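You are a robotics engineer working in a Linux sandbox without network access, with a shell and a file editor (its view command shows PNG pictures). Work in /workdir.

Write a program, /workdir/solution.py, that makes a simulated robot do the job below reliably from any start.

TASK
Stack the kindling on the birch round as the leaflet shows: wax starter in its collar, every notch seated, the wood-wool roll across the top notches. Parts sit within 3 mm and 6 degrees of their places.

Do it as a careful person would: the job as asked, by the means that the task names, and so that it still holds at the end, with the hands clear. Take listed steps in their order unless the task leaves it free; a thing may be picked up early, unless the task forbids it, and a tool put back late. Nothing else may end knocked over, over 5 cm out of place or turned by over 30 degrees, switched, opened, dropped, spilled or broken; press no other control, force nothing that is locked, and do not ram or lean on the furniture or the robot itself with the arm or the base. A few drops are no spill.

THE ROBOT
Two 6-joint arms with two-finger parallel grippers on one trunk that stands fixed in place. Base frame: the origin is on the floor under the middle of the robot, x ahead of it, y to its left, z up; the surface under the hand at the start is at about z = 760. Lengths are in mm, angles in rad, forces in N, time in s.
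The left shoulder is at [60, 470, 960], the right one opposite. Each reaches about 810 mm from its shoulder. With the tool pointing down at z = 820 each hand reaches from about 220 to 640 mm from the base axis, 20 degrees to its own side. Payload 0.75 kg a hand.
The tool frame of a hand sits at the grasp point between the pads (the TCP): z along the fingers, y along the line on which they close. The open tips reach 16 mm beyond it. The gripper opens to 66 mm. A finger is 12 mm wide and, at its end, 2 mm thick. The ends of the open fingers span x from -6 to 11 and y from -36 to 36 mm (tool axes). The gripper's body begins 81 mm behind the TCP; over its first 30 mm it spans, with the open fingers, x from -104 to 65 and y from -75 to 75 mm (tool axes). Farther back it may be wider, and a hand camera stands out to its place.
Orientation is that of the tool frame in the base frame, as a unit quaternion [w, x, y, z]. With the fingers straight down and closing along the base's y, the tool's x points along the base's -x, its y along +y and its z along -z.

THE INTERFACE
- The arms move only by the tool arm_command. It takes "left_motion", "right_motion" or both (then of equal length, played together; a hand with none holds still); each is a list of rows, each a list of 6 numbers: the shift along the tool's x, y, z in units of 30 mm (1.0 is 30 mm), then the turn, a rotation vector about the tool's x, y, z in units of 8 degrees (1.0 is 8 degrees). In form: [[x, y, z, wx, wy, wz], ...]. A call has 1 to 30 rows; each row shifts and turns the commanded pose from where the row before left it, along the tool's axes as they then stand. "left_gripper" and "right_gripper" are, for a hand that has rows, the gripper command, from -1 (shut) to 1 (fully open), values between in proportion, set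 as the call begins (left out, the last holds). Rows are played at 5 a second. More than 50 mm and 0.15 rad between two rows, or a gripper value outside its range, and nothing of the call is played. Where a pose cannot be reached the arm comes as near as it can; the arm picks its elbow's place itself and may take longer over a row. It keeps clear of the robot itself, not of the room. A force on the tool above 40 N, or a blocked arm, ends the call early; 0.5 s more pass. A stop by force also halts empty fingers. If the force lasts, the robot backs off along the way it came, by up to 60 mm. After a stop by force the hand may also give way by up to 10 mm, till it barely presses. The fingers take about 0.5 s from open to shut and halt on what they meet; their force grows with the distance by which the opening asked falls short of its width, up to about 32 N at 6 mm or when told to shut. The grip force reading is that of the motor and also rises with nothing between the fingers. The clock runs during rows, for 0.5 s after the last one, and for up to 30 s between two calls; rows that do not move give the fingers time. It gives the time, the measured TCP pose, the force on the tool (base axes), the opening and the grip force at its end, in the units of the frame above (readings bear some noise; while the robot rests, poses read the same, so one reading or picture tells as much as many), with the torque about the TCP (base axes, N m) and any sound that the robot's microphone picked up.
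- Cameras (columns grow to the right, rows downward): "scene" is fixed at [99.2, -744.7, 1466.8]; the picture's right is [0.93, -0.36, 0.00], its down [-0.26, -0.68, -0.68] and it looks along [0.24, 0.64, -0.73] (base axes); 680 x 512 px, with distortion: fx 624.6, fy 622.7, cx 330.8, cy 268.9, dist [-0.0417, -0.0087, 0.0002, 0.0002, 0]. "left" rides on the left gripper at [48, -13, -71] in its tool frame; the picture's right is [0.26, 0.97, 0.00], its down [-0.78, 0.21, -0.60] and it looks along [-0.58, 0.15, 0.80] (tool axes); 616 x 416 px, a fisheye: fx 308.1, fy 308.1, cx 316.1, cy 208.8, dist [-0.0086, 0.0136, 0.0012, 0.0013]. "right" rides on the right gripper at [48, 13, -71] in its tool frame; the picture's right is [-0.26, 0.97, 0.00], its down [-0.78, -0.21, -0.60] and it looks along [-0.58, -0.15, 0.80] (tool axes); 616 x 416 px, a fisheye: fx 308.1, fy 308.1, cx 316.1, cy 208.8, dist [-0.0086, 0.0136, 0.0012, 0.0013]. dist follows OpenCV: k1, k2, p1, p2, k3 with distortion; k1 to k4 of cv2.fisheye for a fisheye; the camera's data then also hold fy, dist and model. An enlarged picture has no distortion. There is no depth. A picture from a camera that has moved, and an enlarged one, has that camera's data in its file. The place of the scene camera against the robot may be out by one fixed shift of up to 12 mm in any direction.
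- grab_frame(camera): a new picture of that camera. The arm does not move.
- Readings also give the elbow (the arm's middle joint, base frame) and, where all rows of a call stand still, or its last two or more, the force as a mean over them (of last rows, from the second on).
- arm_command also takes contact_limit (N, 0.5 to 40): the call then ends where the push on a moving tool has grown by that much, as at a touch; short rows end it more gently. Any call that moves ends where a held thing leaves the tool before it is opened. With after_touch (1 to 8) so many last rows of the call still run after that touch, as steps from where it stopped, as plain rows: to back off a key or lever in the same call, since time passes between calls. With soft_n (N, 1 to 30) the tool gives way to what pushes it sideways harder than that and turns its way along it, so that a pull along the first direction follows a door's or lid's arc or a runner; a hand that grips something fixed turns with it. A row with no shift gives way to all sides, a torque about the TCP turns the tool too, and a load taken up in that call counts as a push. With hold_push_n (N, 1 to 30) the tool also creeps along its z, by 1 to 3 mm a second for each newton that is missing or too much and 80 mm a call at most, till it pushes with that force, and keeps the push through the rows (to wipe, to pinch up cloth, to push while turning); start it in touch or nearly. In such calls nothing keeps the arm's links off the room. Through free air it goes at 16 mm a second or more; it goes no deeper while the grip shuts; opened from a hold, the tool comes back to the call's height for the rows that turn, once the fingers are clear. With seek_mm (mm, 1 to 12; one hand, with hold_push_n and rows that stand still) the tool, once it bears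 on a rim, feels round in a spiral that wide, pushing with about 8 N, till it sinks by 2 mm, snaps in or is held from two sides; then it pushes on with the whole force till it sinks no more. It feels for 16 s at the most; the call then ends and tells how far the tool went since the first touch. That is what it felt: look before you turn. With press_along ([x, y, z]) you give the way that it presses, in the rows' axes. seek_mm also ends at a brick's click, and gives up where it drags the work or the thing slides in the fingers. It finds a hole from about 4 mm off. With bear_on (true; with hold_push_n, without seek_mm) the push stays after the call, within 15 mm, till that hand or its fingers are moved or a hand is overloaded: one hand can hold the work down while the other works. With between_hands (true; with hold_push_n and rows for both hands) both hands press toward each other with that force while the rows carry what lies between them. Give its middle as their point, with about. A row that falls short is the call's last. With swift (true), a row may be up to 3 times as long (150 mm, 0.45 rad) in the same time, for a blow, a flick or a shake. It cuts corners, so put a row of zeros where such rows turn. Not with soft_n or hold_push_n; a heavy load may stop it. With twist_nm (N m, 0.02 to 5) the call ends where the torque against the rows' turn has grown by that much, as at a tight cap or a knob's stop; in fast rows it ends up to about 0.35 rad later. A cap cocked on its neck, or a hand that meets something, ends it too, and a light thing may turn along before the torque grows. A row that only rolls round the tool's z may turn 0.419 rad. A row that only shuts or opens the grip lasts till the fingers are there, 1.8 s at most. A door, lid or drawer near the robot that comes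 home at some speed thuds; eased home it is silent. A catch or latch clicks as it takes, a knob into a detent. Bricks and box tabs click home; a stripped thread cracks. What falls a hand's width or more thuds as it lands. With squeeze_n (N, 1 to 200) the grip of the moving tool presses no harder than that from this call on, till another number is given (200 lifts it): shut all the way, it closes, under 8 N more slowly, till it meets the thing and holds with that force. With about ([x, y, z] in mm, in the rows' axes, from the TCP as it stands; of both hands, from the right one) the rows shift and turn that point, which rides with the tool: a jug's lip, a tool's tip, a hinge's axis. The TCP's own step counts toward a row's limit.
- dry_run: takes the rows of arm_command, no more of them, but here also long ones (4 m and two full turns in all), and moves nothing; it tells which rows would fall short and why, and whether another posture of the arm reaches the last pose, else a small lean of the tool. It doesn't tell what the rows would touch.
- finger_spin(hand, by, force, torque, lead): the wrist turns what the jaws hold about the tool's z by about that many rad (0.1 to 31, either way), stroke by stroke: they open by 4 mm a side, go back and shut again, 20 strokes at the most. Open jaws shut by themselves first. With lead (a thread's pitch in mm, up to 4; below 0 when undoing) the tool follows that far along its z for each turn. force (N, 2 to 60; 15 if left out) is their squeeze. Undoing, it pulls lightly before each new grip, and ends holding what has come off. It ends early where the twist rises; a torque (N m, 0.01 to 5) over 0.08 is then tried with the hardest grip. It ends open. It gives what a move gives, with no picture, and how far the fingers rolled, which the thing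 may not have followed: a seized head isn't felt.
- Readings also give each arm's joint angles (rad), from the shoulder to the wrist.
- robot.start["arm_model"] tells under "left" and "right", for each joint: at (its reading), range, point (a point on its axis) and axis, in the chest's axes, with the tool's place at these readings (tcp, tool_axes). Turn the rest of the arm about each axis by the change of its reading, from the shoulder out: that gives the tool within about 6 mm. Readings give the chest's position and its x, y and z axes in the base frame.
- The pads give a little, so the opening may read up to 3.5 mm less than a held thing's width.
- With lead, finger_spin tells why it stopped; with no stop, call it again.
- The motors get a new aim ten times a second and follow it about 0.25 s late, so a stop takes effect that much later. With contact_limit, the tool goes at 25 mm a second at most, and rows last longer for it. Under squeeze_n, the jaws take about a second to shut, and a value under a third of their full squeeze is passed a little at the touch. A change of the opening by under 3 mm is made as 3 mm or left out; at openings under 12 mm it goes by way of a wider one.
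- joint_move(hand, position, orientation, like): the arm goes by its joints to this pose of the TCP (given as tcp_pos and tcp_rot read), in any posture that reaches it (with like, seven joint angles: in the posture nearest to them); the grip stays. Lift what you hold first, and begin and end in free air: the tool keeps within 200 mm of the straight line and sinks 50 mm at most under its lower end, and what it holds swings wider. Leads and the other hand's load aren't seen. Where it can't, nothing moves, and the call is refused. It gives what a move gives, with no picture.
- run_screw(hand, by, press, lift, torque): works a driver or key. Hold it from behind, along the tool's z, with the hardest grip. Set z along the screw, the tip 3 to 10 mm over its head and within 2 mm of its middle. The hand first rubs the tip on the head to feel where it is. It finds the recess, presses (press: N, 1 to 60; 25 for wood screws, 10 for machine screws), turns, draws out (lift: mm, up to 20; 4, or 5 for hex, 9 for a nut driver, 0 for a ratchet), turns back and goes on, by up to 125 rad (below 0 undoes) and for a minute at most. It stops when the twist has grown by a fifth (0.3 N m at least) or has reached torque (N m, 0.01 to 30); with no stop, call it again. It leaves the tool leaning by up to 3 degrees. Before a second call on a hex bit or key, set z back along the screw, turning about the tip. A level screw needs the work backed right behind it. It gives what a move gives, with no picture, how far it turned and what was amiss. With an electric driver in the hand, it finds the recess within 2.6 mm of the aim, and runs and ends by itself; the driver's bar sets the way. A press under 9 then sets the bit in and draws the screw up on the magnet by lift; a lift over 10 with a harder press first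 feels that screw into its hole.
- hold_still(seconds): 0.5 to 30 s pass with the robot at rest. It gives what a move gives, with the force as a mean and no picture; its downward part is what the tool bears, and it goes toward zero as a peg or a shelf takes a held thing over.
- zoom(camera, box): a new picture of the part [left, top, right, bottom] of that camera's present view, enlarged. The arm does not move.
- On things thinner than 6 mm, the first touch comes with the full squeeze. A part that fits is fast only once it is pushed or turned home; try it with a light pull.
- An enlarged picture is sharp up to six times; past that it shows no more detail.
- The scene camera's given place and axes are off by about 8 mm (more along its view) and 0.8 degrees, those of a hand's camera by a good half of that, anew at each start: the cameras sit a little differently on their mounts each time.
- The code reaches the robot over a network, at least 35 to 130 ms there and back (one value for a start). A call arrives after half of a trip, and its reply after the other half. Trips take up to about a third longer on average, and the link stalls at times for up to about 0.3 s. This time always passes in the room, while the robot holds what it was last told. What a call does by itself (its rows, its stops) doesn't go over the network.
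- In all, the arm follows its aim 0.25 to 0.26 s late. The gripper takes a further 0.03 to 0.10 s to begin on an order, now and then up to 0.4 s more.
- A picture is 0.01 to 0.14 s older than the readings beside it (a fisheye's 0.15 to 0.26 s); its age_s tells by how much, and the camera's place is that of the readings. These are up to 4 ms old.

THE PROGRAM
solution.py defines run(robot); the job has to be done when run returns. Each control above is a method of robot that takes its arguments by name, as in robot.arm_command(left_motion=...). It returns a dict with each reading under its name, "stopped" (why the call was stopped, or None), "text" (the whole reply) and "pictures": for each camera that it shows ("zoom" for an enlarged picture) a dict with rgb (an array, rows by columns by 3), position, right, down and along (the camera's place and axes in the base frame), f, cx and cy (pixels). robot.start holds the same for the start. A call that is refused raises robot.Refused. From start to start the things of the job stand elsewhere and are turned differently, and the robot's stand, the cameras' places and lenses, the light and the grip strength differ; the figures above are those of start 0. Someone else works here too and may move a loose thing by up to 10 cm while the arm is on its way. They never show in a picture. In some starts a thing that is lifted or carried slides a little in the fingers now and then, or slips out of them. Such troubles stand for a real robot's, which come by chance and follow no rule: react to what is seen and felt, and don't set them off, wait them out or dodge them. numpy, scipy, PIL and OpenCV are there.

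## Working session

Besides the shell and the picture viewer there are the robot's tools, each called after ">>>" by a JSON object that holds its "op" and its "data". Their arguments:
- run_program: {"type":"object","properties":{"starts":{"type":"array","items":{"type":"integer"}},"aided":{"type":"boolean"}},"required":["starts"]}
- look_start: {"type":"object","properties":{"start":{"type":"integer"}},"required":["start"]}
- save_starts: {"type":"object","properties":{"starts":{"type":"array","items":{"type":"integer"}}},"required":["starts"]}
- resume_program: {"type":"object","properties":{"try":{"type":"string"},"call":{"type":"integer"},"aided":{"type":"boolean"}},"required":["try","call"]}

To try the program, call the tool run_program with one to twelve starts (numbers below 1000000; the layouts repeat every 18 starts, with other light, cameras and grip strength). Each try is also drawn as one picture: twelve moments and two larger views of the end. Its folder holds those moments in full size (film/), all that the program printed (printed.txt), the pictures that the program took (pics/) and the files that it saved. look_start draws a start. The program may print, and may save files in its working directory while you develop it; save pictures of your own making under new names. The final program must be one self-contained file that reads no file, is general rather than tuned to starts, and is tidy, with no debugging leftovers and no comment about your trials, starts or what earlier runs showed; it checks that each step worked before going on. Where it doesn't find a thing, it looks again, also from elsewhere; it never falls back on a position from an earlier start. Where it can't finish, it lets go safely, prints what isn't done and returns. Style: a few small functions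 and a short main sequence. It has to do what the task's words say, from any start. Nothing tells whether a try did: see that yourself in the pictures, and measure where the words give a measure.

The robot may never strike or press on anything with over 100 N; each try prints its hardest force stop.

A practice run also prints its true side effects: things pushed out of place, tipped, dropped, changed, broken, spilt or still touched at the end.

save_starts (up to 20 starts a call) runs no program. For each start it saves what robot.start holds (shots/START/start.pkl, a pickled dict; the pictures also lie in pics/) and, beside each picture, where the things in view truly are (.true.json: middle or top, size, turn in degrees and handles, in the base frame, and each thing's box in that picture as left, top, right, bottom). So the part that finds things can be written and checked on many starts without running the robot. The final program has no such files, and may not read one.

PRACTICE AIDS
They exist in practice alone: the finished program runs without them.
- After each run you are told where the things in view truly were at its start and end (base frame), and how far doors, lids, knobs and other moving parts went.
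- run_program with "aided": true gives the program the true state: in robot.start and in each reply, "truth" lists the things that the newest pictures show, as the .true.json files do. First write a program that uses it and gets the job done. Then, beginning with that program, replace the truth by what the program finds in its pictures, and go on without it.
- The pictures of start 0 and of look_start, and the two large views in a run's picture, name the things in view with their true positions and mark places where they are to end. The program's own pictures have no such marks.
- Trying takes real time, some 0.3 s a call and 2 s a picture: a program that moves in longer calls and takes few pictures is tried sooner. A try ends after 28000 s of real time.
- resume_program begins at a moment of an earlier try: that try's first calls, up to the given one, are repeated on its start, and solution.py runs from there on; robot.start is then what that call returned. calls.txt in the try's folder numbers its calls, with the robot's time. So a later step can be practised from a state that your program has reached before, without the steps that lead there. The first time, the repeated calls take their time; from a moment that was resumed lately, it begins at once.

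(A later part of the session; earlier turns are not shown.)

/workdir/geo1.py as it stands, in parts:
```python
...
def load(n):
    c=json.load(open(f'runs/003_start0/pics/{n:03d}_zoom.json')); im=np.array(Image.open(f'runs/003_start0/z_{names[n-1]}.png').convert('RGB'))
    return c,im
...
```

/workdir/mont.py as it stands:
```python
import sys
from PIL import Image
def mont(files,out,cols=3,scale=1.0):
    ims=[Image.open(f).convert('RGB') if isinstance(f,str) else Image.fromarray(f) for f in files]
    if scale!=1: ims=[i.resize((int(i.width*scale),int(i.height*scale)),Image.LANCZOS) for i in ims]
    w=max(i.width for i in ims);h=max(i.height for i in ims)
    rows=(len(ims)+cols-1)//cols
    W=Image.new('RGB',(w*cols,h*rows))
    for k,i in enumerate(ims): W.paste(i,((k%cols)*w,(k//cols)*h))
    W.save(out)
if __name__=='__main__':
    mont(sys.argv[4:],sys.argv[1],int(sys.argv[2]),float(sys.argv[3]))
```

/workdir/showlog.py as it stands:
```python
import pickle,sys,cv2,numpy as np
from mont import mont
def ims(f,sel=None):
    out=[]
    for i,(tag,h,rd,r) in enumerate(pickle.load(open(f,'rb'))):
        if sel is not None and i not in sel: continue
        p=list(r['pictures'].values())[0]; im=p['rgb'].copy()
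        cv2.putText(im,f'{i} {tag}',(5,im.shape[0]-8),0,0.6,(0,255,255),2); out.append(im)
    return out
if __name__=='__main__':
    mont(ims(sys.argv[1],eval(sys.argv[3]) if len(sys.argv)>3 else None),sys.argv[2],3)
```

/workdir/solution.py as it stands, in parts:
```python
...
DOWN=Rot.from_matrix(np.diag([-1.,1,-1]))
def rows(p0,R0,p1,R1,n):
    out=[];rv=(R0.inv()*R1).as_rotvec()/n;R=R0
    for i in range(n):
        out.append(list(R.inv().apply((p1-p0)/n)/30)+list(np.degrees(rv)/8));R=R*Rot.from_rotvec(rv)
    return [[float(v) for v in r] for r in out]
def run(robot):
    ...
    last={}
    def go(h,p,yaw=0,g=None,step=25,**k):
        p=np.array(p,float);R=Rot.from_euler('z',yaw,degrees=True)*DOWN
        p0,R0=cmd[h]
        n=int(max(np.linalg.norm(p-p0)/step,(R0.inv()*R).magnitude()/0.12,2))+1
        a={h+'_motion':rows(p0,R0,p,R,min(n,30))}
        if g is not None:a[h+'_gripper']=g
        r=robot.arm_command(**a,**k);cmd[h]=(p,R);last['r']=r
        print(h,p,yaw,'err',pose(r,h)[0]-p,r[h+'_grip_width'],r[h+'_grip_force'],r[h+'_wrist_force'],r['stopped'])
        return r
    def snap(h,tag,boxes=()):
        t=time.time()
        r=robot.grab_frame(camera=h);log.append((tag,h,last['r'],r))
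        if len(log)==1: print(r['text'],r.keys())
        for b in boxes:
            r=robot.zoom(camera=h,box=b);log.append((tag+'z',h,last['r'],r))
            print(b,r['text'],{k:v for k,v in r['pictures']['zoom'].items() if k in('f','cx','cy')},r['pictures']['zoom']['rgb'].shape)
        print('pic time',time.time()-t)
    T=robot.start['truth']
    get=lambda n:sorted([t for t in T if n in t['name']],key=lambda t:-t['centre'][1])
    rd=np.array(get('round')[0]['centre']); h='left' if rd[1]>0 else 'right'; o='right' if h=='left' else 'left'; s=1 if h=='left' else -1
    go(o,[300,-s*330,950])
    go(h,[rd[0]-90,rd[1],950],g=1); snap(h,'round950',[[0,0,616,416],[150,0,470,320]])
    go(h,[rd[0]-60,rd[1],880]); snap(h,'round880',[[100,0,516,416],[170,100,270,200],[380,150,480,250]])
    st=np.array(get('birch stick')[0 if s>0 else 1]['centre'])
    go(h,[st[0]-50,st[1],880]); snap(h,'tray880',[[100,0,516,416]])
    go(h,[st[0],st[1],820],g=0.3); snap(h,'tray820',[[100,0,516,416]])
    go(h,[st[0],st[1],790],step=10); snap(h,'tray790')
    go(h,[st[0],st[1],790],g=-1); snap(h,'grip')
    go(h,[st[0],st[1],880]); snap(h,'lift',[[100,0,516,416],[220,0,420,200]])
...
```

View /workdir/pics/m1.png

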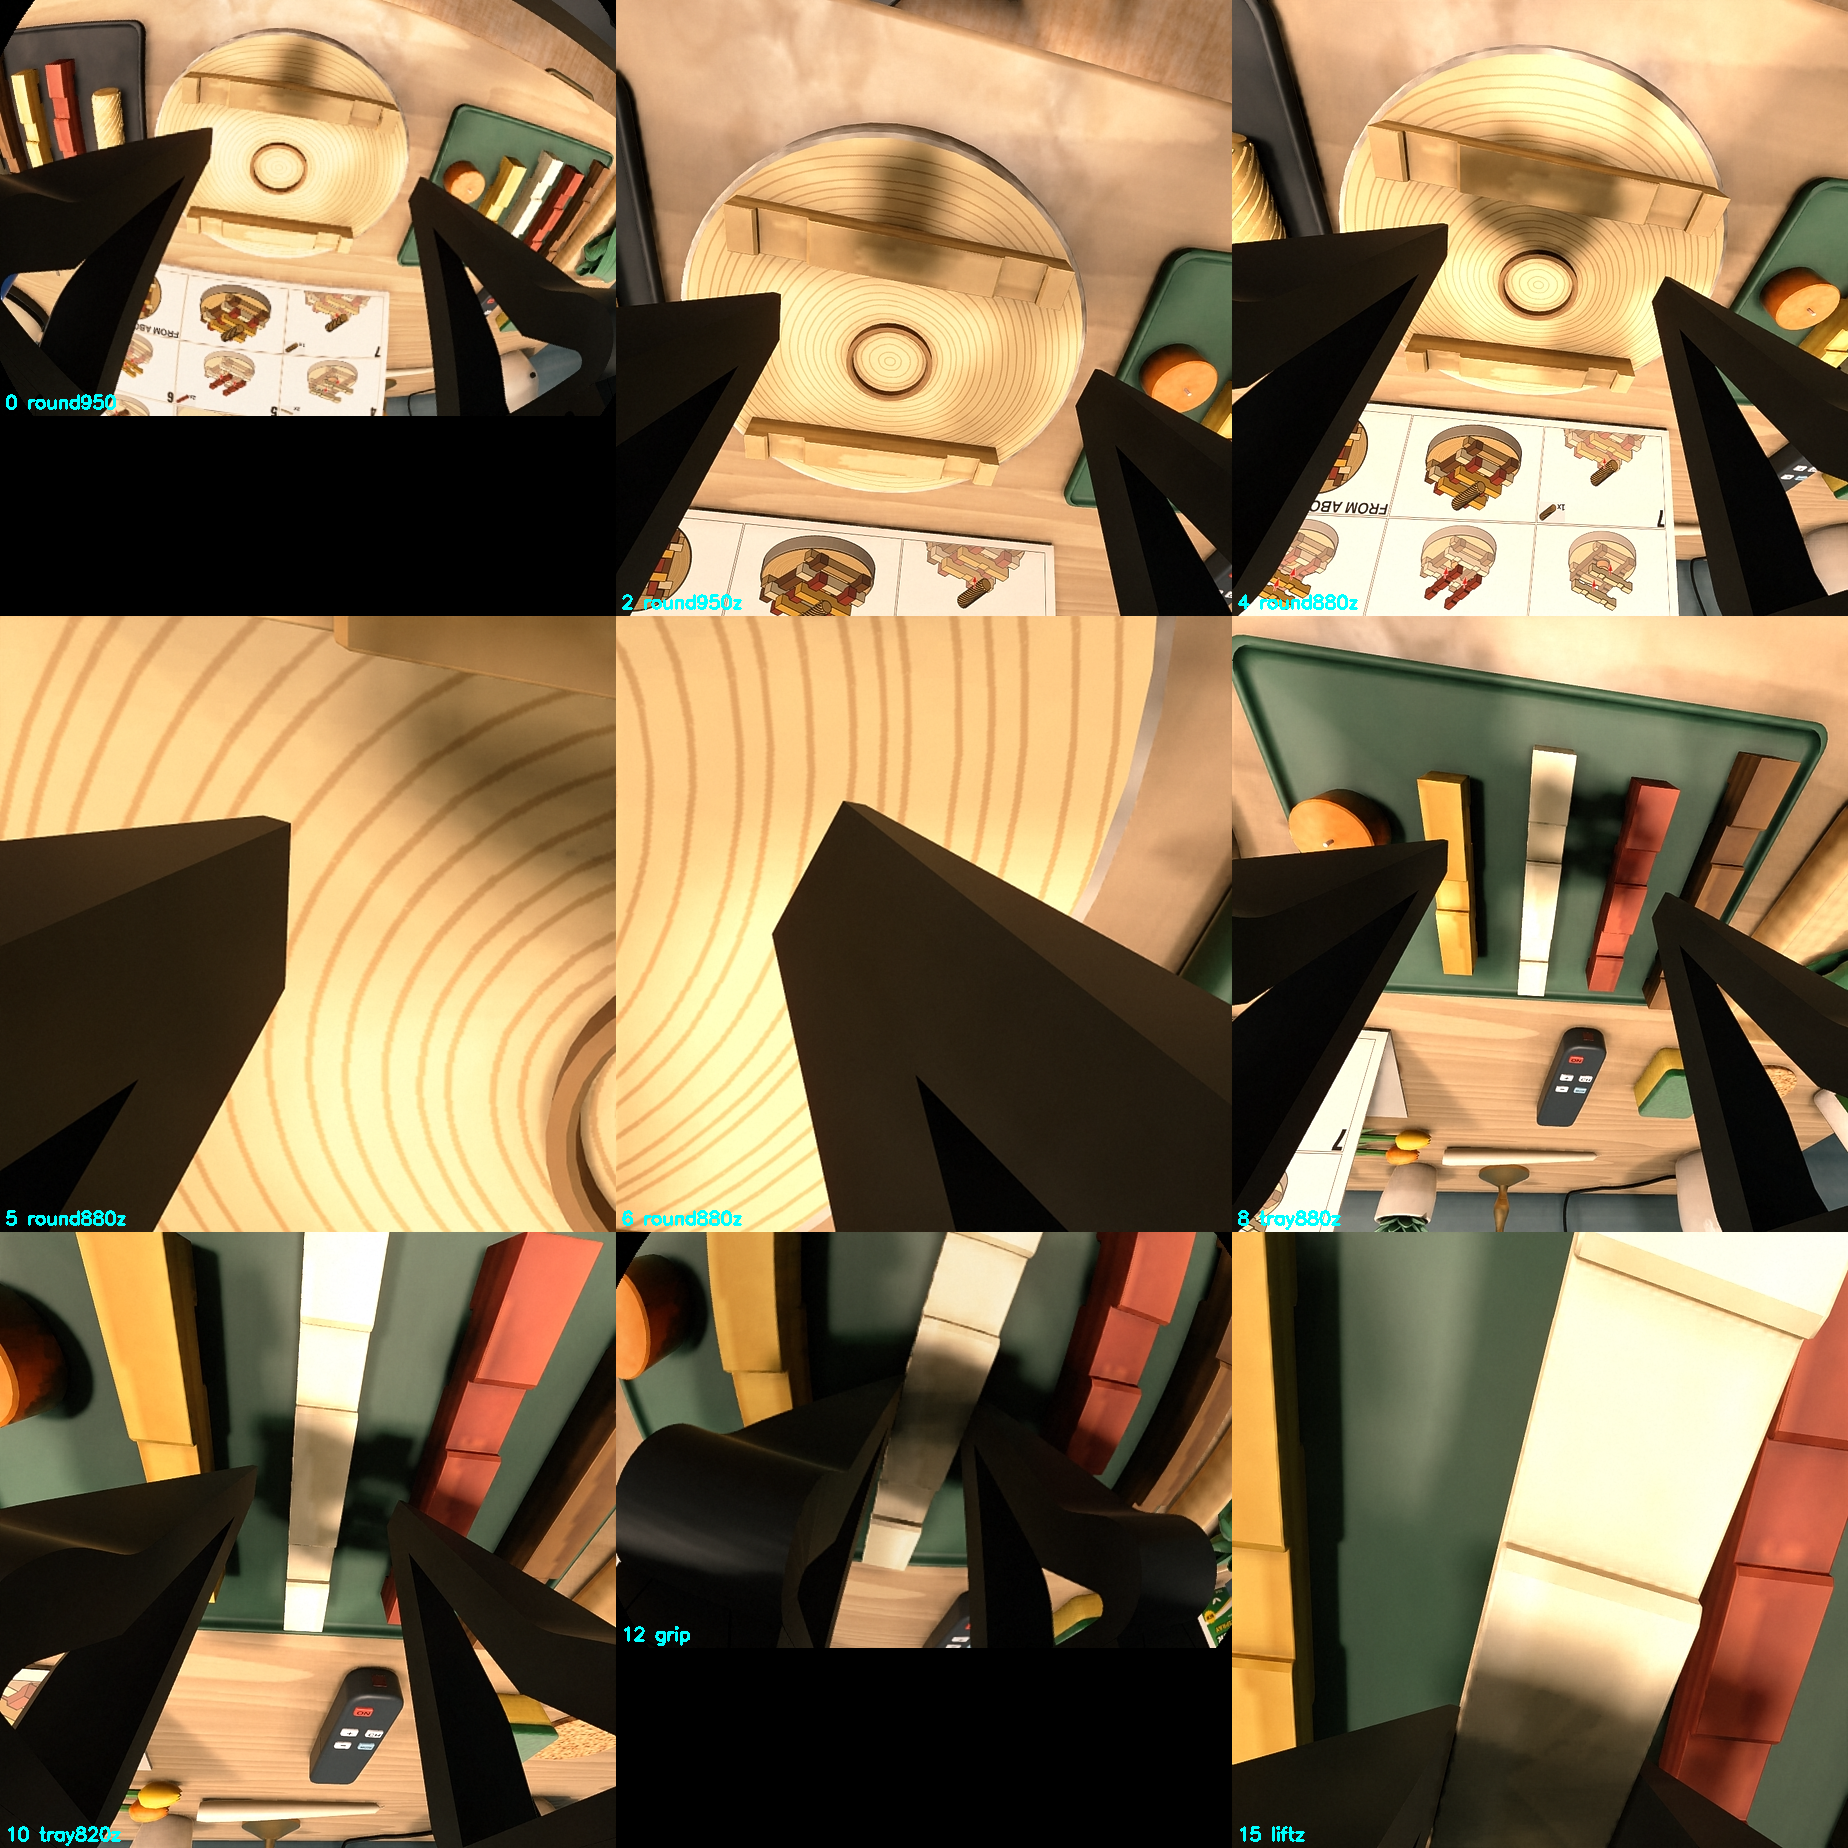

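View /workdir/pics/m2.png

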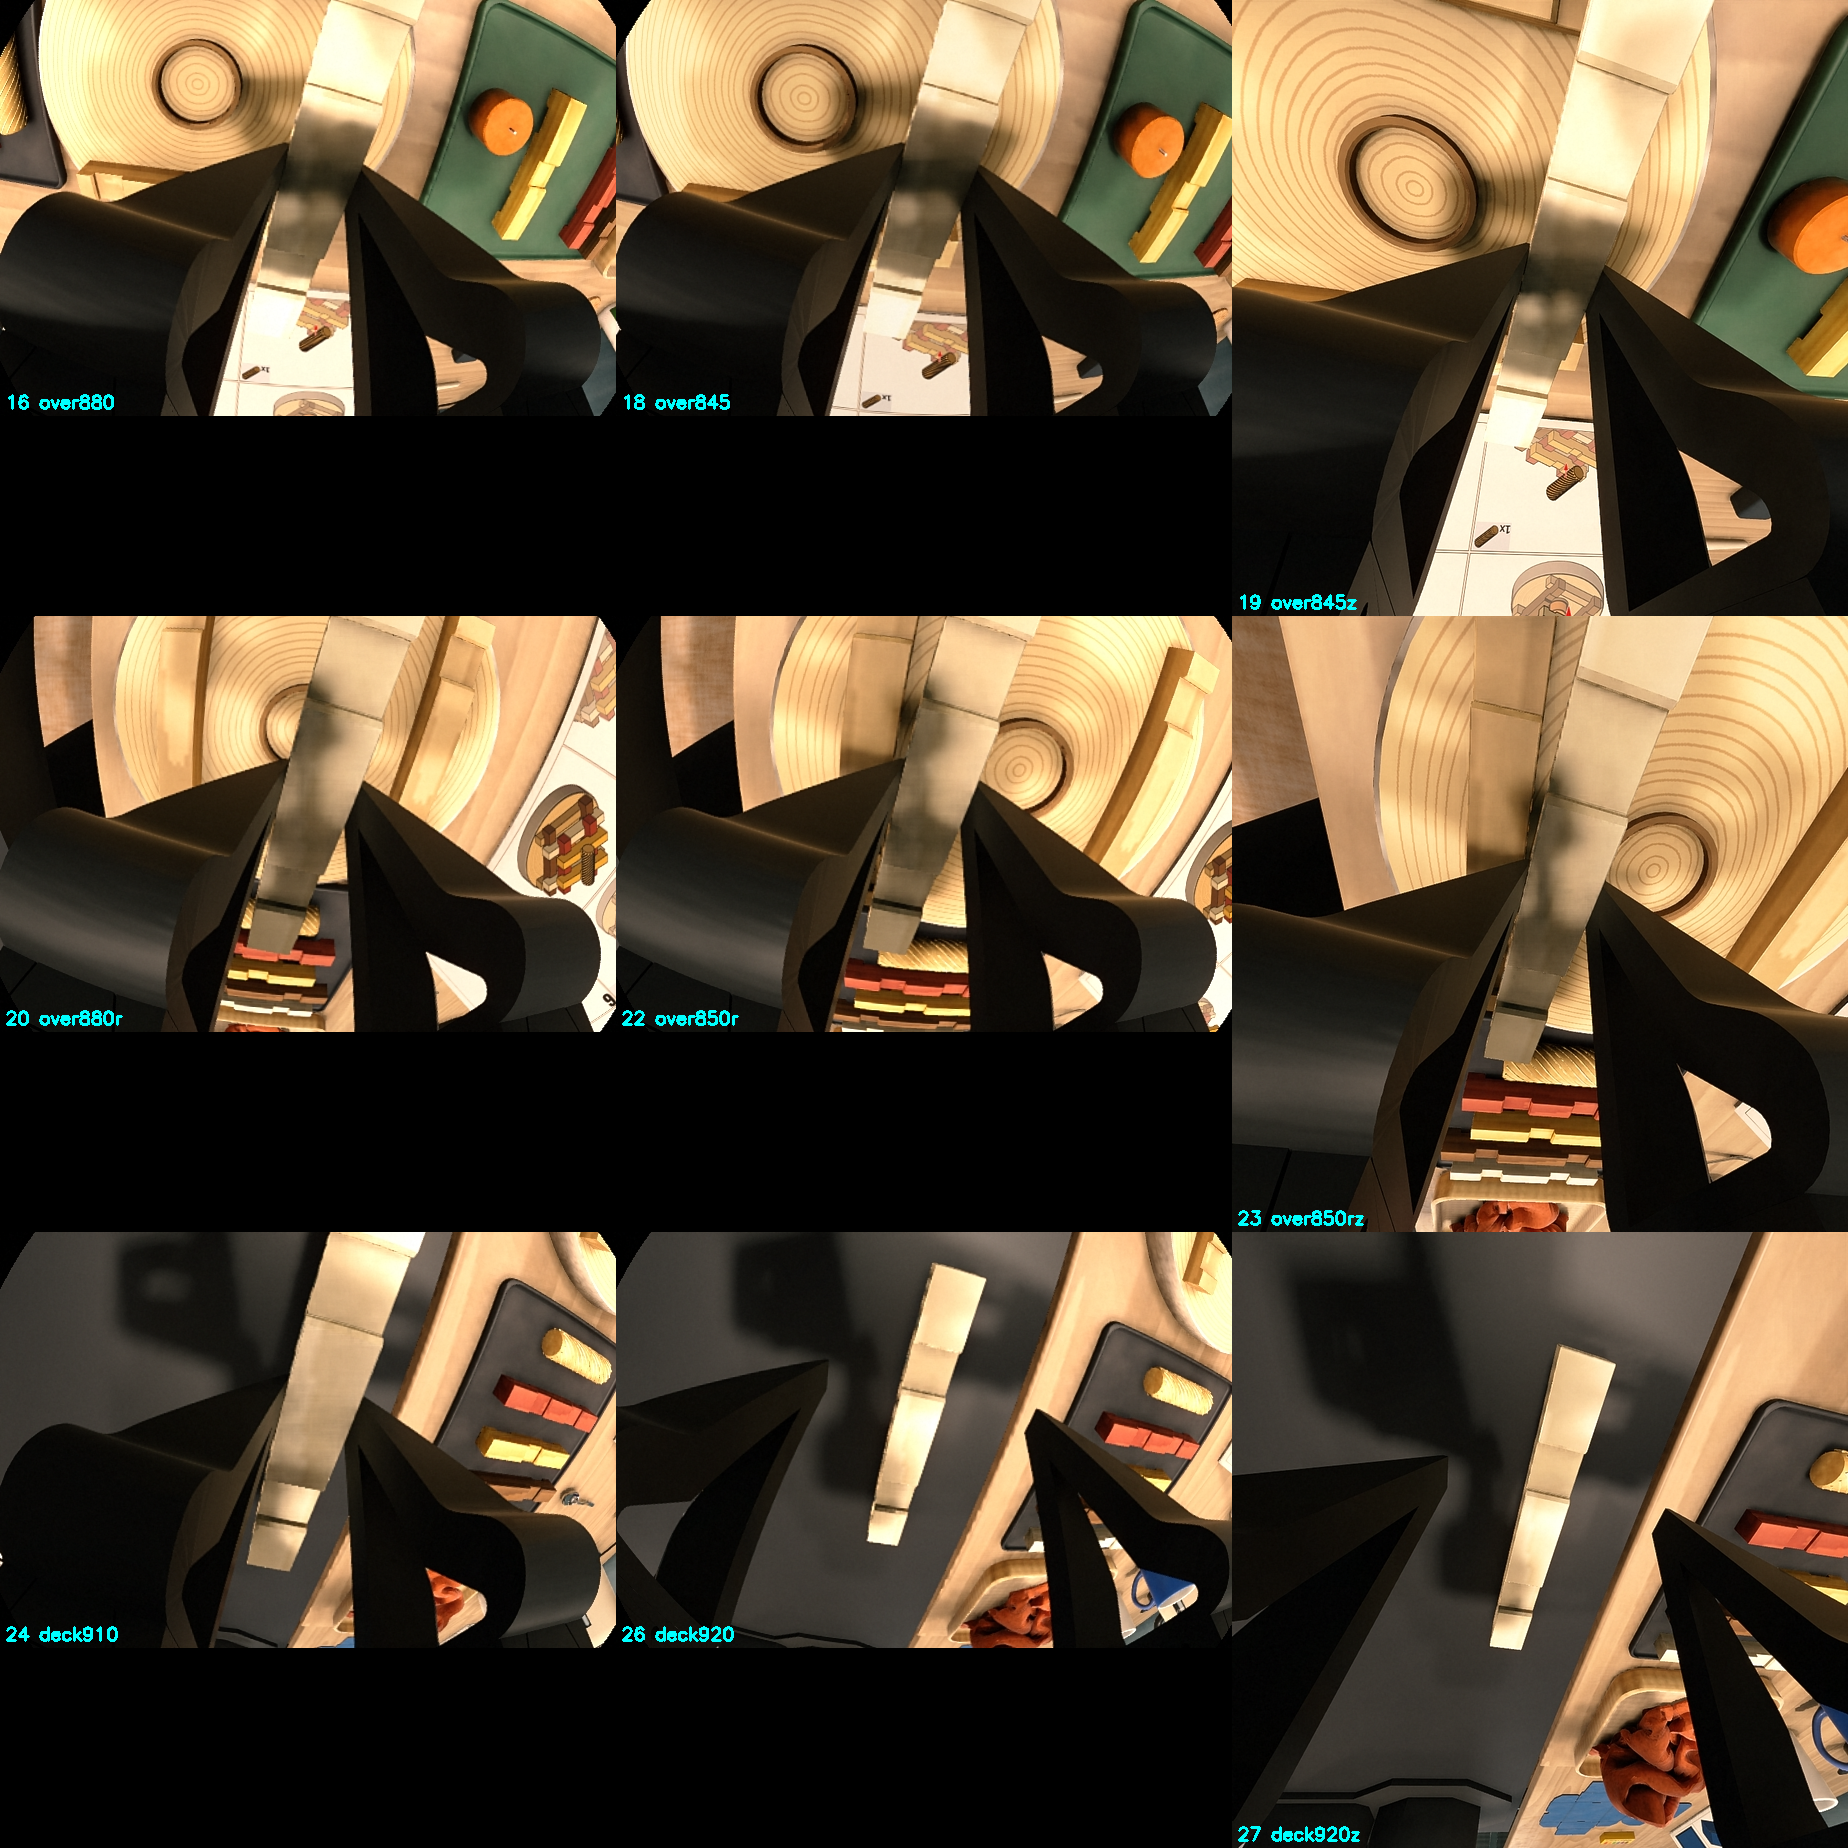

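```bash
cd /workdir; python3 - <<'E'
s=open('solution.py').read()
head=s[:s.index("    go(o,[300,-s*330,950])")]
head=head.replace("def go(h,p,yaw=0,g=None,step=25,**k):","def go(h,p,yaw=0,g=None,step=25,lean=0,**k):").replace("*DOWN\n        p0","*Rot.from_euler('y',-lean,degrees=True)*DOWN\n        p0")
head=head.replace("rows(p0,R0,p,R,min(n,30))}","rows(p0,R0,p,R,min(n,28))+[[0.]*6]*2}")
head=head.replace("last['r']=r\n","last['r']=r;r['cmd']=(p,R.as_matrix())\n")
head=head.replace("""        r=robot.grab_frame(camera=h);log.append((tag,h,last['r'],r))
        if len(log)==1: print(r['text'],r.keys())
""","").replace("print('pic time',time.time()-t)","pass").replace("            print(b,r['text']","            0 and print(b,r['text']")
open('probe_head.py','w').write(head)
body='''
    W=[100,0,516,416]
    go(o,[300,-s*330,950])
    for g in (1,0.3,-0.4,-1):
        go(h,[rd[0]-60,rd[1],880],g=g); snap(h,f'open{g}',[W,[170,60,470,300],[0,0,616,416]])
    p=np.array([rd[0]-60,rd[1],870.]); go(h,p,g=1)
    for ax in range(3):
        for sg in [1]*5+[-1]*8+[1]*3:
            p[ax]+=sg*(2 if ax<2 else 3); go(h,p); snap(h,f'ax{ax}',[W])
    for yaw in (1,2,3,2,1,0,-1,-2): go(h,p,yaw=yaw); snap(h,f'yaw',[W])
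    for yaw in (-30,-60,-90,-120,30,60):
        c,sn=np.cos(np.radians(yaw*s)),np.sin(np.radians(yaw*s))
        go(h,[rd[0]-60*c,rd[1]-60*sn,880],yaw=yaw*s); snap(h,f'turn',[W])
    for z in (850,900,950,1000): go(h,[rd[0]-60,rd[1],z]); snap(h,'height',[W])
    go(h,[rd[0]-90,rd[1],900],lean=20); snap(h,'lean',[W])
    for hh,k in (('left',0),('right',1)):
        if hh!=h: go(h,[300,s*330,950])
        for n in ('oak stick','pine stick','wax' if k==0 else 'roll'):
            st=np.array(get(n)[k if 'stick' in n else 0]['centre'])
            if np.hypot(st[0]-110,st[1]-470*(1-2*k))>580: continue
            go(hh,[st[0]-50,st[1],860]); snap(hh,n,[W,[200,0,420,260]])
            go(hh,[st[0]-20,st[1],825]); snap(hh,n,[W,[200,0,420,260]])
            go(hh,[st[0]-20,st[1],860])
        st=np.array(get('birch stick' if k else 'oak stick')[k]['centre'])
        sg=1-2*k
        go(hh,[st[0],st[1]+sg*20,860],yaw=-90*sg); snap(hh,'side',[W,[200,20,420,260]])
        go(hh,[st[0]+40,st[1]+sg*20,830],yaw=-90*sg); snap(hh,'side',[W,[200,20,420,260]])
        go(hh,[300,sg*330,950])
    pickle.dump(log,open('log.pkl','wb'))
'''
open('solution.py','w').write(head+body)
E
```

```text
(no output)
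```

>>> {"op": "run_program", "data": {"starts": [0,4], "aided": true}}

```text
start 0: the program ran to its end; ended at 183 s after 209 calls; force stops 0; side effects: none; picture: runs/006_start0/film.png
truly, at the start (base frame, mm): birch round middle [388.0, -73.0, 784.0], turned -94.0 degrees; notched oak stick middle [373.0, 317.0, 776.0], turned 177.0 degrees; notched oak stick middle [370.0, -415.0, 776.0], turned -180.0 degrees; notched birch stick middle [370.0, -468.0, 776.0], turned -180.0 degrees; notched birch stick middle [368.0, 211.0, 776.0], turned 177.0 degrees; notched cherry stick middle [371.0, 264.0, 776.0], turned 177.0 degrees; notched cherry stick middle [370.0, -309.0, 776.0], turned -180.0 degrees; notched pine stick middle [370.0, -362.0, 776.0], turned -180.0 degrees; notched pine stick middle [366.0, 158.0, 776.0], turned 177.0 degrees; wax starter middle [333.0, 103.0, 777.0], turned 87.0 degrees; wood-wool roll middle [370.0, -254.0, 779.0], turned 90.0 degrees; green kindling tray middle [368.0, 209.0, 765.0], turned -93.0 degrees; black kindling tray middle [370.0, -360.0, 765.0], turned -90.0 degrees; kindling leaflet middle [648.0, -92.0, 893.0], turned -85.0 degrees; teaspoon middle [590.0, -440.0, 767.0], turned 170.0 degrees
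truly, at the end (base frame, mm): birch round middle [388.0, -73.0, 784.0], turned -94.0 degrees; notched oak stick middle [373.0, 317.0, 776.0], turned 177.0 degrees; notched oak stick middle [370.0, -415.0, 776.0], turned -180.0 degrees; notched birch stick middle [370.0, -468.0, 776.0], turned -180.0 degrees; notched birch stick middle [368.0, 211.0, 776.0], turned 177.0 degrees; notched cherry stick middle [371.0, 264.0, 776.0], turned 177.0 degrees; notched cherry stick middle [370.0, -309.0, 776.0], turned -180.0 degrees; notched pine stick middle [370.0, -362.0, 776.0], turned -180.0 degrees; notched pine stick middle [366.0, 158.0, 776.0], turned 177.0 degrees; wax starter middle [333.0, 103.0, 777.0], turned 87.0 degrees; wood-wool roll middle [370.0, -254.0, 779.0], turned 90.0 degrees; black kindling tray middle [370.0, -360.0, 765.0], turned -90.0 degrees; green kindling tray middle [368.0, 209.0, 765.0], turned -93.0 degrees; green shorts middle [393.0, 528.0, 792.0], its own corners (two of the hem, then the upper outer ends) [[400.0, 573.0, 768.0], [394.0, 470.0, 767.0], [382.0, 479.0, 793.0], [348.0, 481.0, 767.0]], the middle of its top edge [403.0, 440.0, 803.0], 27% lying open; flat shorts basket middle [380.0, 515.0, 775.0], turned 90.0 degrees; left table drawer middle [410.0, 300.0, 650.0], slid to 0.0 (shut 0.0, open 330.0)
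truly, parts that move: left table drawer slides from 0 (shut) to 330 (open) mm: 0 at the start, 0 to 0 on the way, 0 at the end; remote power key slides from 0 (shut) to 2 (open) mm: -0 at the start, -0 to -0 on the way, -0 at the end; right table drawer slides from 0 (shut) to 330 (open) mm: 0 at the start, 0 to 0 on the way, 0 at the end; remote louder key slides from 0 (shut) to 2 (open) mm: -0 at the start, -0 to -0 on the way, -0 at the end; remote channel key slides from 0 (shut) to 2 (open) mm: -0 at the start, -0 to -0 on the way, -0 at the end
2   0.  ] 66.0 0.1 [-5.1, -8.3, -0.2] None
right [358.   -21.04 880.  ] -60 err [-0.9  -0.66  0.8 ] 66.0 0.0 [-5.4, -8.0, -0.3] None
right [328. -73. 850.] 0 err [-0.9 -0.8 -6.9] 66.0 0.0 [6.0, 9.1, -2.3] None
right [328. -73. 900.] 0 err [ -2.5  -2.6 -12.9] 66.0 0.0 [-0.3, -0.2, -5.3] None
right [328. -73. 950.] 0 err [ -2.7  -2.4 -14. ] 66.0 0.0 [0.1, 0.4, -3.8] None
right [ 328.  -73. 1000.] 0 err [ -2.2  -1.3 -12.5] 66.0 0.1 [0.1, 0.2, -4.4] None
right [298. -73. 900.] 0 err [ 1.   1.  -2.7] 66.0 0.0 [3.0, 5.4, 0.0] None
right [ 300. -330.  950.] 0 err [ 1.2  1.9 -0.4] 66.0 0.0 [4.5, 2.5, -0.9] None
left [323. 317. 860.] 0 err [ 0.8 -2.2  3.9] 66.0 0.0 [1.3, 0.4, 2.6] None
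left [353. 317. 825.] 0 err [-3.7 -1.9  1.1] 66.0 0.1 [-3.4, 1.1, 1.4] None
left [353. 317. 860.] 0 err [-4.9 -1.2 -5.9] 66.0 0.1 [1.2, 0.0, -4.1] None
left [316. 158. 860.] 0 err [-1.3  0.   0.3] 66.0 0.0 [-3.2, 4.6, 0.1] None
left [346. 158. 825.] 0 err [-2.6  0.3  2.2] 66.0 0.0 [-3.8, 3.7, 2.2] None
left [346. 158. 860.] 0 err [-3.   1.  -8.6] 66.0 0.1 [0.1, -0.4, -4.0] None
left [283. 103. 860.] 0 err [-2.6 -0.1 -0.8] 66.0 0.1 [-1.4, 3.3, -1.2] None
left [313. 103. 825.] 0 err [-1.6  0.7  2.5] 66.0 0.1 [-3.3, 5.1, 1.5] None
left [313. 103. 860.] 0 err [-2.5  1.9 -9.1] 66.0 0.0 [0.6, -0.1, -4.4] None
left [373. 337. 860.] -90 err [-1.8 -3.3 -3.9] 66.0 0.1 [6.0, -2.7, -2.7] None
left [413. 337. 830.] -90 err [-5.  -2.3  1.6] 66.0 0.1 [-4.2, 1.6, 1.5] None
left [300. 330. 950.] 0 err [ 0.7 -1.4 -0.7] 66.0 0.0 [5.0, -3.1, -1.6] None
right [ 320. -415.  860.] 0 err [1.6 1.7 4.1] 66.0 0.2 [1.6, -0.3, 3.9] None
right [ 350. -415.  825.] 0 err [-5.   1.4  0.9] 66.0 0.0 [-5.5, -0.8, 2.1] None
right [ 350. -415.  860.] 0 err [-4.1  1.1 -4. ] 66.0 0.0 [-1.5, 0.3, -4.5] None
right [ 320. -362.  860.] 0 err [ 0.2  0.3 -1.3] 66.0 0.0 [5.4, 1.6, -2.6] None
right [ 350. -362.  825.] 0 err [-3.8  0.   0.9] 66.0 0.1 [-4.1, -0.6, 1.5] None
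right [ 350. -362.  860.] 0 err [-5.9 -0.4 -5. ] 66.0 0.0 [-0.4, 0.0, -4.1] None
right [ 320. -254.  860.] 0 err [-2.5 -2.7  2.3] 66.0 0.0 [-5.3, -3.3, -0.4] None
right [ 350. -254.  825.] 0 err [-3.3 -0.9  2.3] 66.0 0.2 [-4.2, -2.5, 1.7] None
right [ 350. -254.  860.] 0 err [-4.7 -2.1 -6.1] 66.0 0.0 [-0.2, -0.5, -3.7] None
right [ 370. -488.  860.] 90 err [-3.9  2.3 -1.9] 66.0 0.0 [-1.7, 1.1, -1.4] None
right [ 410. -488.  830.] 90 err [-5.4  1.2  0.5] 66.0 0.1 [-5.2, 0.1, 2.0] None
right [ 300. -330.  950.] 0 err [-2.7 -1.7 -3.5] 66.0 0.0 [1.1, 0.0, -3.5] None

start 4: the program ran to its end; ended at 183 s after 209 calls; force stops 0; side effects: none; picture: runs/006_start4/film.png
truly, at the start (base frame, mm): birch round middle [388.0, 121.0, 784.0], turned -91.0 degrees; notched oak stick middle [370.0, 518.0, 776.0], turned -180.0 degrees; notched oak stick middle [352.0, -211.0, 776.0], turned 177.0 degrees; notched birch stick middle [349.0, -264.0, 776.0], turned 177.0 degrees; notched birch stick middle [370.0, 412.0, 776.0], turned -180.0 degrees; notched cherry stick middle [370.0, 465.0, 776.0], turned -180.0 degrees; notched cherry stick middle [357.0, -106.0, 776.0], turned 177.0 degrees; notched pine stick middle [355.0, -159.0, 776.0], turned 177.0 degrees; notched pine stick middle [370.0, 359.0, 776.0], turned -180.0 degrees; wax starter middle [340.0, 303.0, 777.0], turned 90.0 degrees; wood-wool roll middle [360.0, -51.0, 779.0], turned 87.0 degrees; black kindling tray middle [355.0, -157.0, 765.0], turned -93.0 degrees; green kindling tray middle [370.0, 410.0, 765.0], turned -90.0 degrees; kindling leaflet middle [632.0, 153.0, 893.0], turned -92.0 degrees; television remote middle [619.0, 480.0, 772.0], turned 180.0 degrees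; teaspoon middle [590.0, -240.0, 767.0], turned 170.0 degrees
truly, at the end (base frame, mm): birch round middle [388.0, 121.0, 784.0], turned -91.0 degrees; notched oak stick middle [370.0, 518.0, 776.0], turned -180.0 degrees; notched oak stick middle [352.0, -211.0, 776.0], turned 177.0 degrees; notched birch stick middle [349.0, -264.0, 776.0], turned 177.0 degrees; notched birch stick middle [370.0, 412.0, 776.0], turned -180.0 degrees; notched cherry stick middle [370.0, 465.0, 776.0], turned -180.0 degrees; notched cherry stick middle [357.0, -106.0, 776.0], turned 177.0 degrees; notched pine stick middle [355.0, -159.0, 776.0], turned 177.0 degrees; notched pine stick middle [370.0, 359.0, 776.0], turned -180.0 degrees; wax starter middle [340.0, 303.0, 777.0], turned 90.0 degrees; wood-wool roll middle [360.0, -51.0, 779.0], turned 87.0 degrees; green kindling tray middle [370.0, 410.0, 765.0], turned -90.0 degrees; orange t-shirt middle [366.0, -476.0, 803.0], its own corners (two of the hem, then the upper outer ends) [[409.0, -395.0, 768.0], [435.0, -563.0, 778.0], [382.0, -541.0, 767.0], [365.0, -441.0, 767.0]], the middle of its top edge [308.0, -564.0, 773.0], 19% lying open; flat t-shirt basket middle [380.0, -465.0, 775.0], turned 90.0 degrees; black kindling tray middle [355.0, -157.0, 765.0], turned -93.0 degrees; teaspoon middle [590.0, -240.0, 767.0], turned 170.0 degrees
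truly, parts that move: left table drawer slides from 0 (shut) to 330 (open) mm: 0 at the start, 0 to 0 on the way, 0 at the end; remote power key slides from 0 (shut) to 2 (open) mm: -0 at the start, -0 to -0 on the way, -0 at the end; remote channel key slides from 0 (shut) to 2 (open) mm: -0 at the start, -0 to -0 on the way, -0 at the end; right table drawer slides from 0 (shut) to 330 (open) mm: 0 at the start, 0 to 0 on the way, 0 at the end
rr [1.06 1.6  0.2 ] 65.9 0.1 [-4.2, 5.9, -0.5] None
left [358.    69.04 880.  ] 60 err [-1.    0.36  0.1 ] 65.9 0.0 [-5.4, 7.0, 0.2] None
left [328. 121. 850.] 0 err [-1.3 -0.4 -6.4] 65.9 0.0 [5.4, -6.9, -2.2] None
left [328. 121. 900.] 0 err [ -3.    2.9 -10.3] 65.9 0.1 [1.0, -1.0, -3.9] None
left [328. 121. 950.] 0 err [ -1.5   1.7 -10.5] 65.9 0.1 [-0.6, -0.7, -3.1] None
left [ 328.  121. 1000.] 0 err [ -0.6   1.5 -11.1] 65.9 0.0 [0.3, -0.6, -3.8] None
left [298. 121. 900.] 0 err [ 0.5 -0.5  2.2] 65.9 0.0 [1.4, -2.5, 0.1] None
left [320. 518. 860.] 0 err [-2.8 -5.1 -0.7] 65.9 0.0 [-4.9, -1.9, 0.0] None
left [350. 518. 825.] 0 err [-3.6 -3.1  0.1] 65.9 0.0 [-3.4, -0.2, 2.0] None
left [350. 518. 860.] 0 err [-4.8 -3.5 -5.5] 65.9 0.0 [0.1, 0.0, -5.3] None
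left [320. 359. 860.] 0 err [-2.5  0.5  0.6] 65.9 0.1 [-4.1, 2.5, 1.0] None
left [350. 359. 825.] 0 err [-3.9 -2.   1.6] 65.9 0.1 [-5.2, 1.9, 2.1] None
left [350. 359. 860.] 0 err [-4.6 -1.1 -5.5] 65.9 0.1 [-0.5, 0.3, -4.9] None
left [290. 303. 860.] 0 err [ 1.1  0.7 -0.3] 65.9 0.0 [4.7, -2.1, -1.7] None
left [320. 303. 825.] 0 err [-3.8  0.3  2.4] 65.9 0.1 [-3.9, 1.6, 1.9] None
left [320. 303. 860.] 0 err [-4.3  1.  -4.8] 65.9 0.1 [0.0, -0.4, -4.9] None
left [370. 538. 860.] -90 err [-2.3 -3.  -0.7] 65.9 0.0 [-4.7, -1.1, -0.5] None
left [410. 538. 830.] -90 err [-2.5 -1.3  0.3] 65.9 0.1 [-4.0, 0.1, 2.4] None
left [300. 330. 950.] 0 err [-3.   2.2 -4.2] 65.9 0.0 [1.2, -0.6, -3.9] None
left [300. 330. 950.] 0 err [-2.8  2.1 -3.7] 65.9 0.1 [0.9, 0.3, -3.0] None
right [ 302. -211.  860.] 0 err [-2.2 -2.1  0.1] 65.9 0.0 [-3.5, -4.2, 1.1] None
right [ 332. -211.  825.] 0 err [-3.4 -0.1  1.9] 65.9 0.0 [-3.6, -3.3, 1.7] None
right [ 332. -211.  860.] 0 err [-4.4 -0.9 -6.6] 65.9 0.1 [0.1, 0.2, -4.5] None
right [ 305. -159.  860.] 0 err [-1.  -2.3  3. ] 65.9 0.1 [-3.5, -4.6, 0.2] None
right [ 335. -159.  825.] 0 err [-3.2 -0.1  2.9] 65.9 0.0 [-3.9, -4.0, 2.1] None
right [ 335. -159.  860.] 0 err [-5.3 -1.3 -7.9] 65.9 0.0 [0.1, -0.3, -4.9] None
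right [310. -51. 860.] 0 err [-0.9 -0.9  2.7] 65.9 0.0 [-4.8, -7.1, -0.1] None
right [340. -51. 825.] 0 err [-3.1 -0.9  2.6] 65.9 0.0 [-4.3, -6.6, 1.8] None
right [340. -51. 860.] 0 err [ -4.6  -2.2 -11.1] 65.9 0.0 [0.7, 0.9, -4.1] None
right [ 349. -284.  860.] 90 err [-2.1  2.4 -3.2] 65.9 0.2 [6.4, 2.9, -2.6] None
right [ 389. -284.  830.] 90 err [-4.5  1.6  1.5] 65.9 0.0 [-4.6, -1.7, 0.9] None
right [ 300. -330.  950.] 0 err [ 0.7  1.7 -0.6] 65.9 0.2 [5.2, 3.0, -0.6] None
```

```bash
cd /workdir; python3 - <<'E'
import pickle
L=pickle.load(open('runs/006_start4/log.pkl','rb'))
print([(i,l[0],l[1][0]) for i,l in enumerate(L) if i<13 or i>66])
E
python3 showlog.py runs/006_start4/log.pkl pics/m1.png "[0,2,4,7,10,88,92,94,106]"
```

```text
[(0, 'open1z', 'l'), (1, 'open1z', 'l'), (2, 'open1z', 'l'), (3, 'open0.3z', 'l'), (4, 'open0.3z', 'l'), (5, 'open0.3z', 'l'), (6, 'open-0.4z', 'l'), (7, 'open-0.4z', 'l'), (8, 'open-0.4z', 'l'), (9, 'open-1z', 'l'), (10, 'open-1z', 'l'), (11, 'open-1z', 'l'), (12, 'ax0z', 'l'), (67, 'yawz', 'l'), (68, 'turnz', 'l'), (69, 'turnz', 'l'), (70, 'turnz', 'l'), (71, 'turnz', 'l'), (72, 'turnz', 'l'), (73, 'turnz', 'l'), (74, 'heightz', 'l'), (75, 'heightz', 'l'), (76, 'heightz', 'l'), (77, 'heightz', 'l'), (78, 'leanz', 'l'), (79, 'oak stickz', 'l'), (80, 'oak stickz', 'l'), (81, 'oak stickz', 'l'), (82, 'oak stickz', 'l'), (83, 'pine stickz', 'l'), (84, 'pine stickz', 'l'), (85, 'pine stickz', 'l'), (86, 'pine stickz', 'l'), (87, 'waxz', 'l'), (88, 'waxz', 'l'), (89, 'waxz', 'l'), (90, 'waxz', 'l'), (91, 'sidez', 'l'), (92, 'sidez', 'l'), (93, 'sidez', 'l'), (94, 'sidez', 'l'), (95, 'oak stickz', 'r'), (96, 'oak stickz', 'r'), (97, 'oak stickz', 'r'), (98, 'oak stickz', 'r'), (99, 'pine stickz', 'r'), (100, 'pine stickz', 'r'), (101, 'pine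 stickz', 'r'), (102, 'pine stickz', 'r'), (103, 'rollz', 'r'), (104, 'rollz', 'r'), (105, 'rollz', 'r'), (106, 'rollz', 'r'), (107, 'sidez', 'r'), (108, 'sidez', 'r'), (109, 'sidez', 'r'), (110, 'sidez', 'r')]
```

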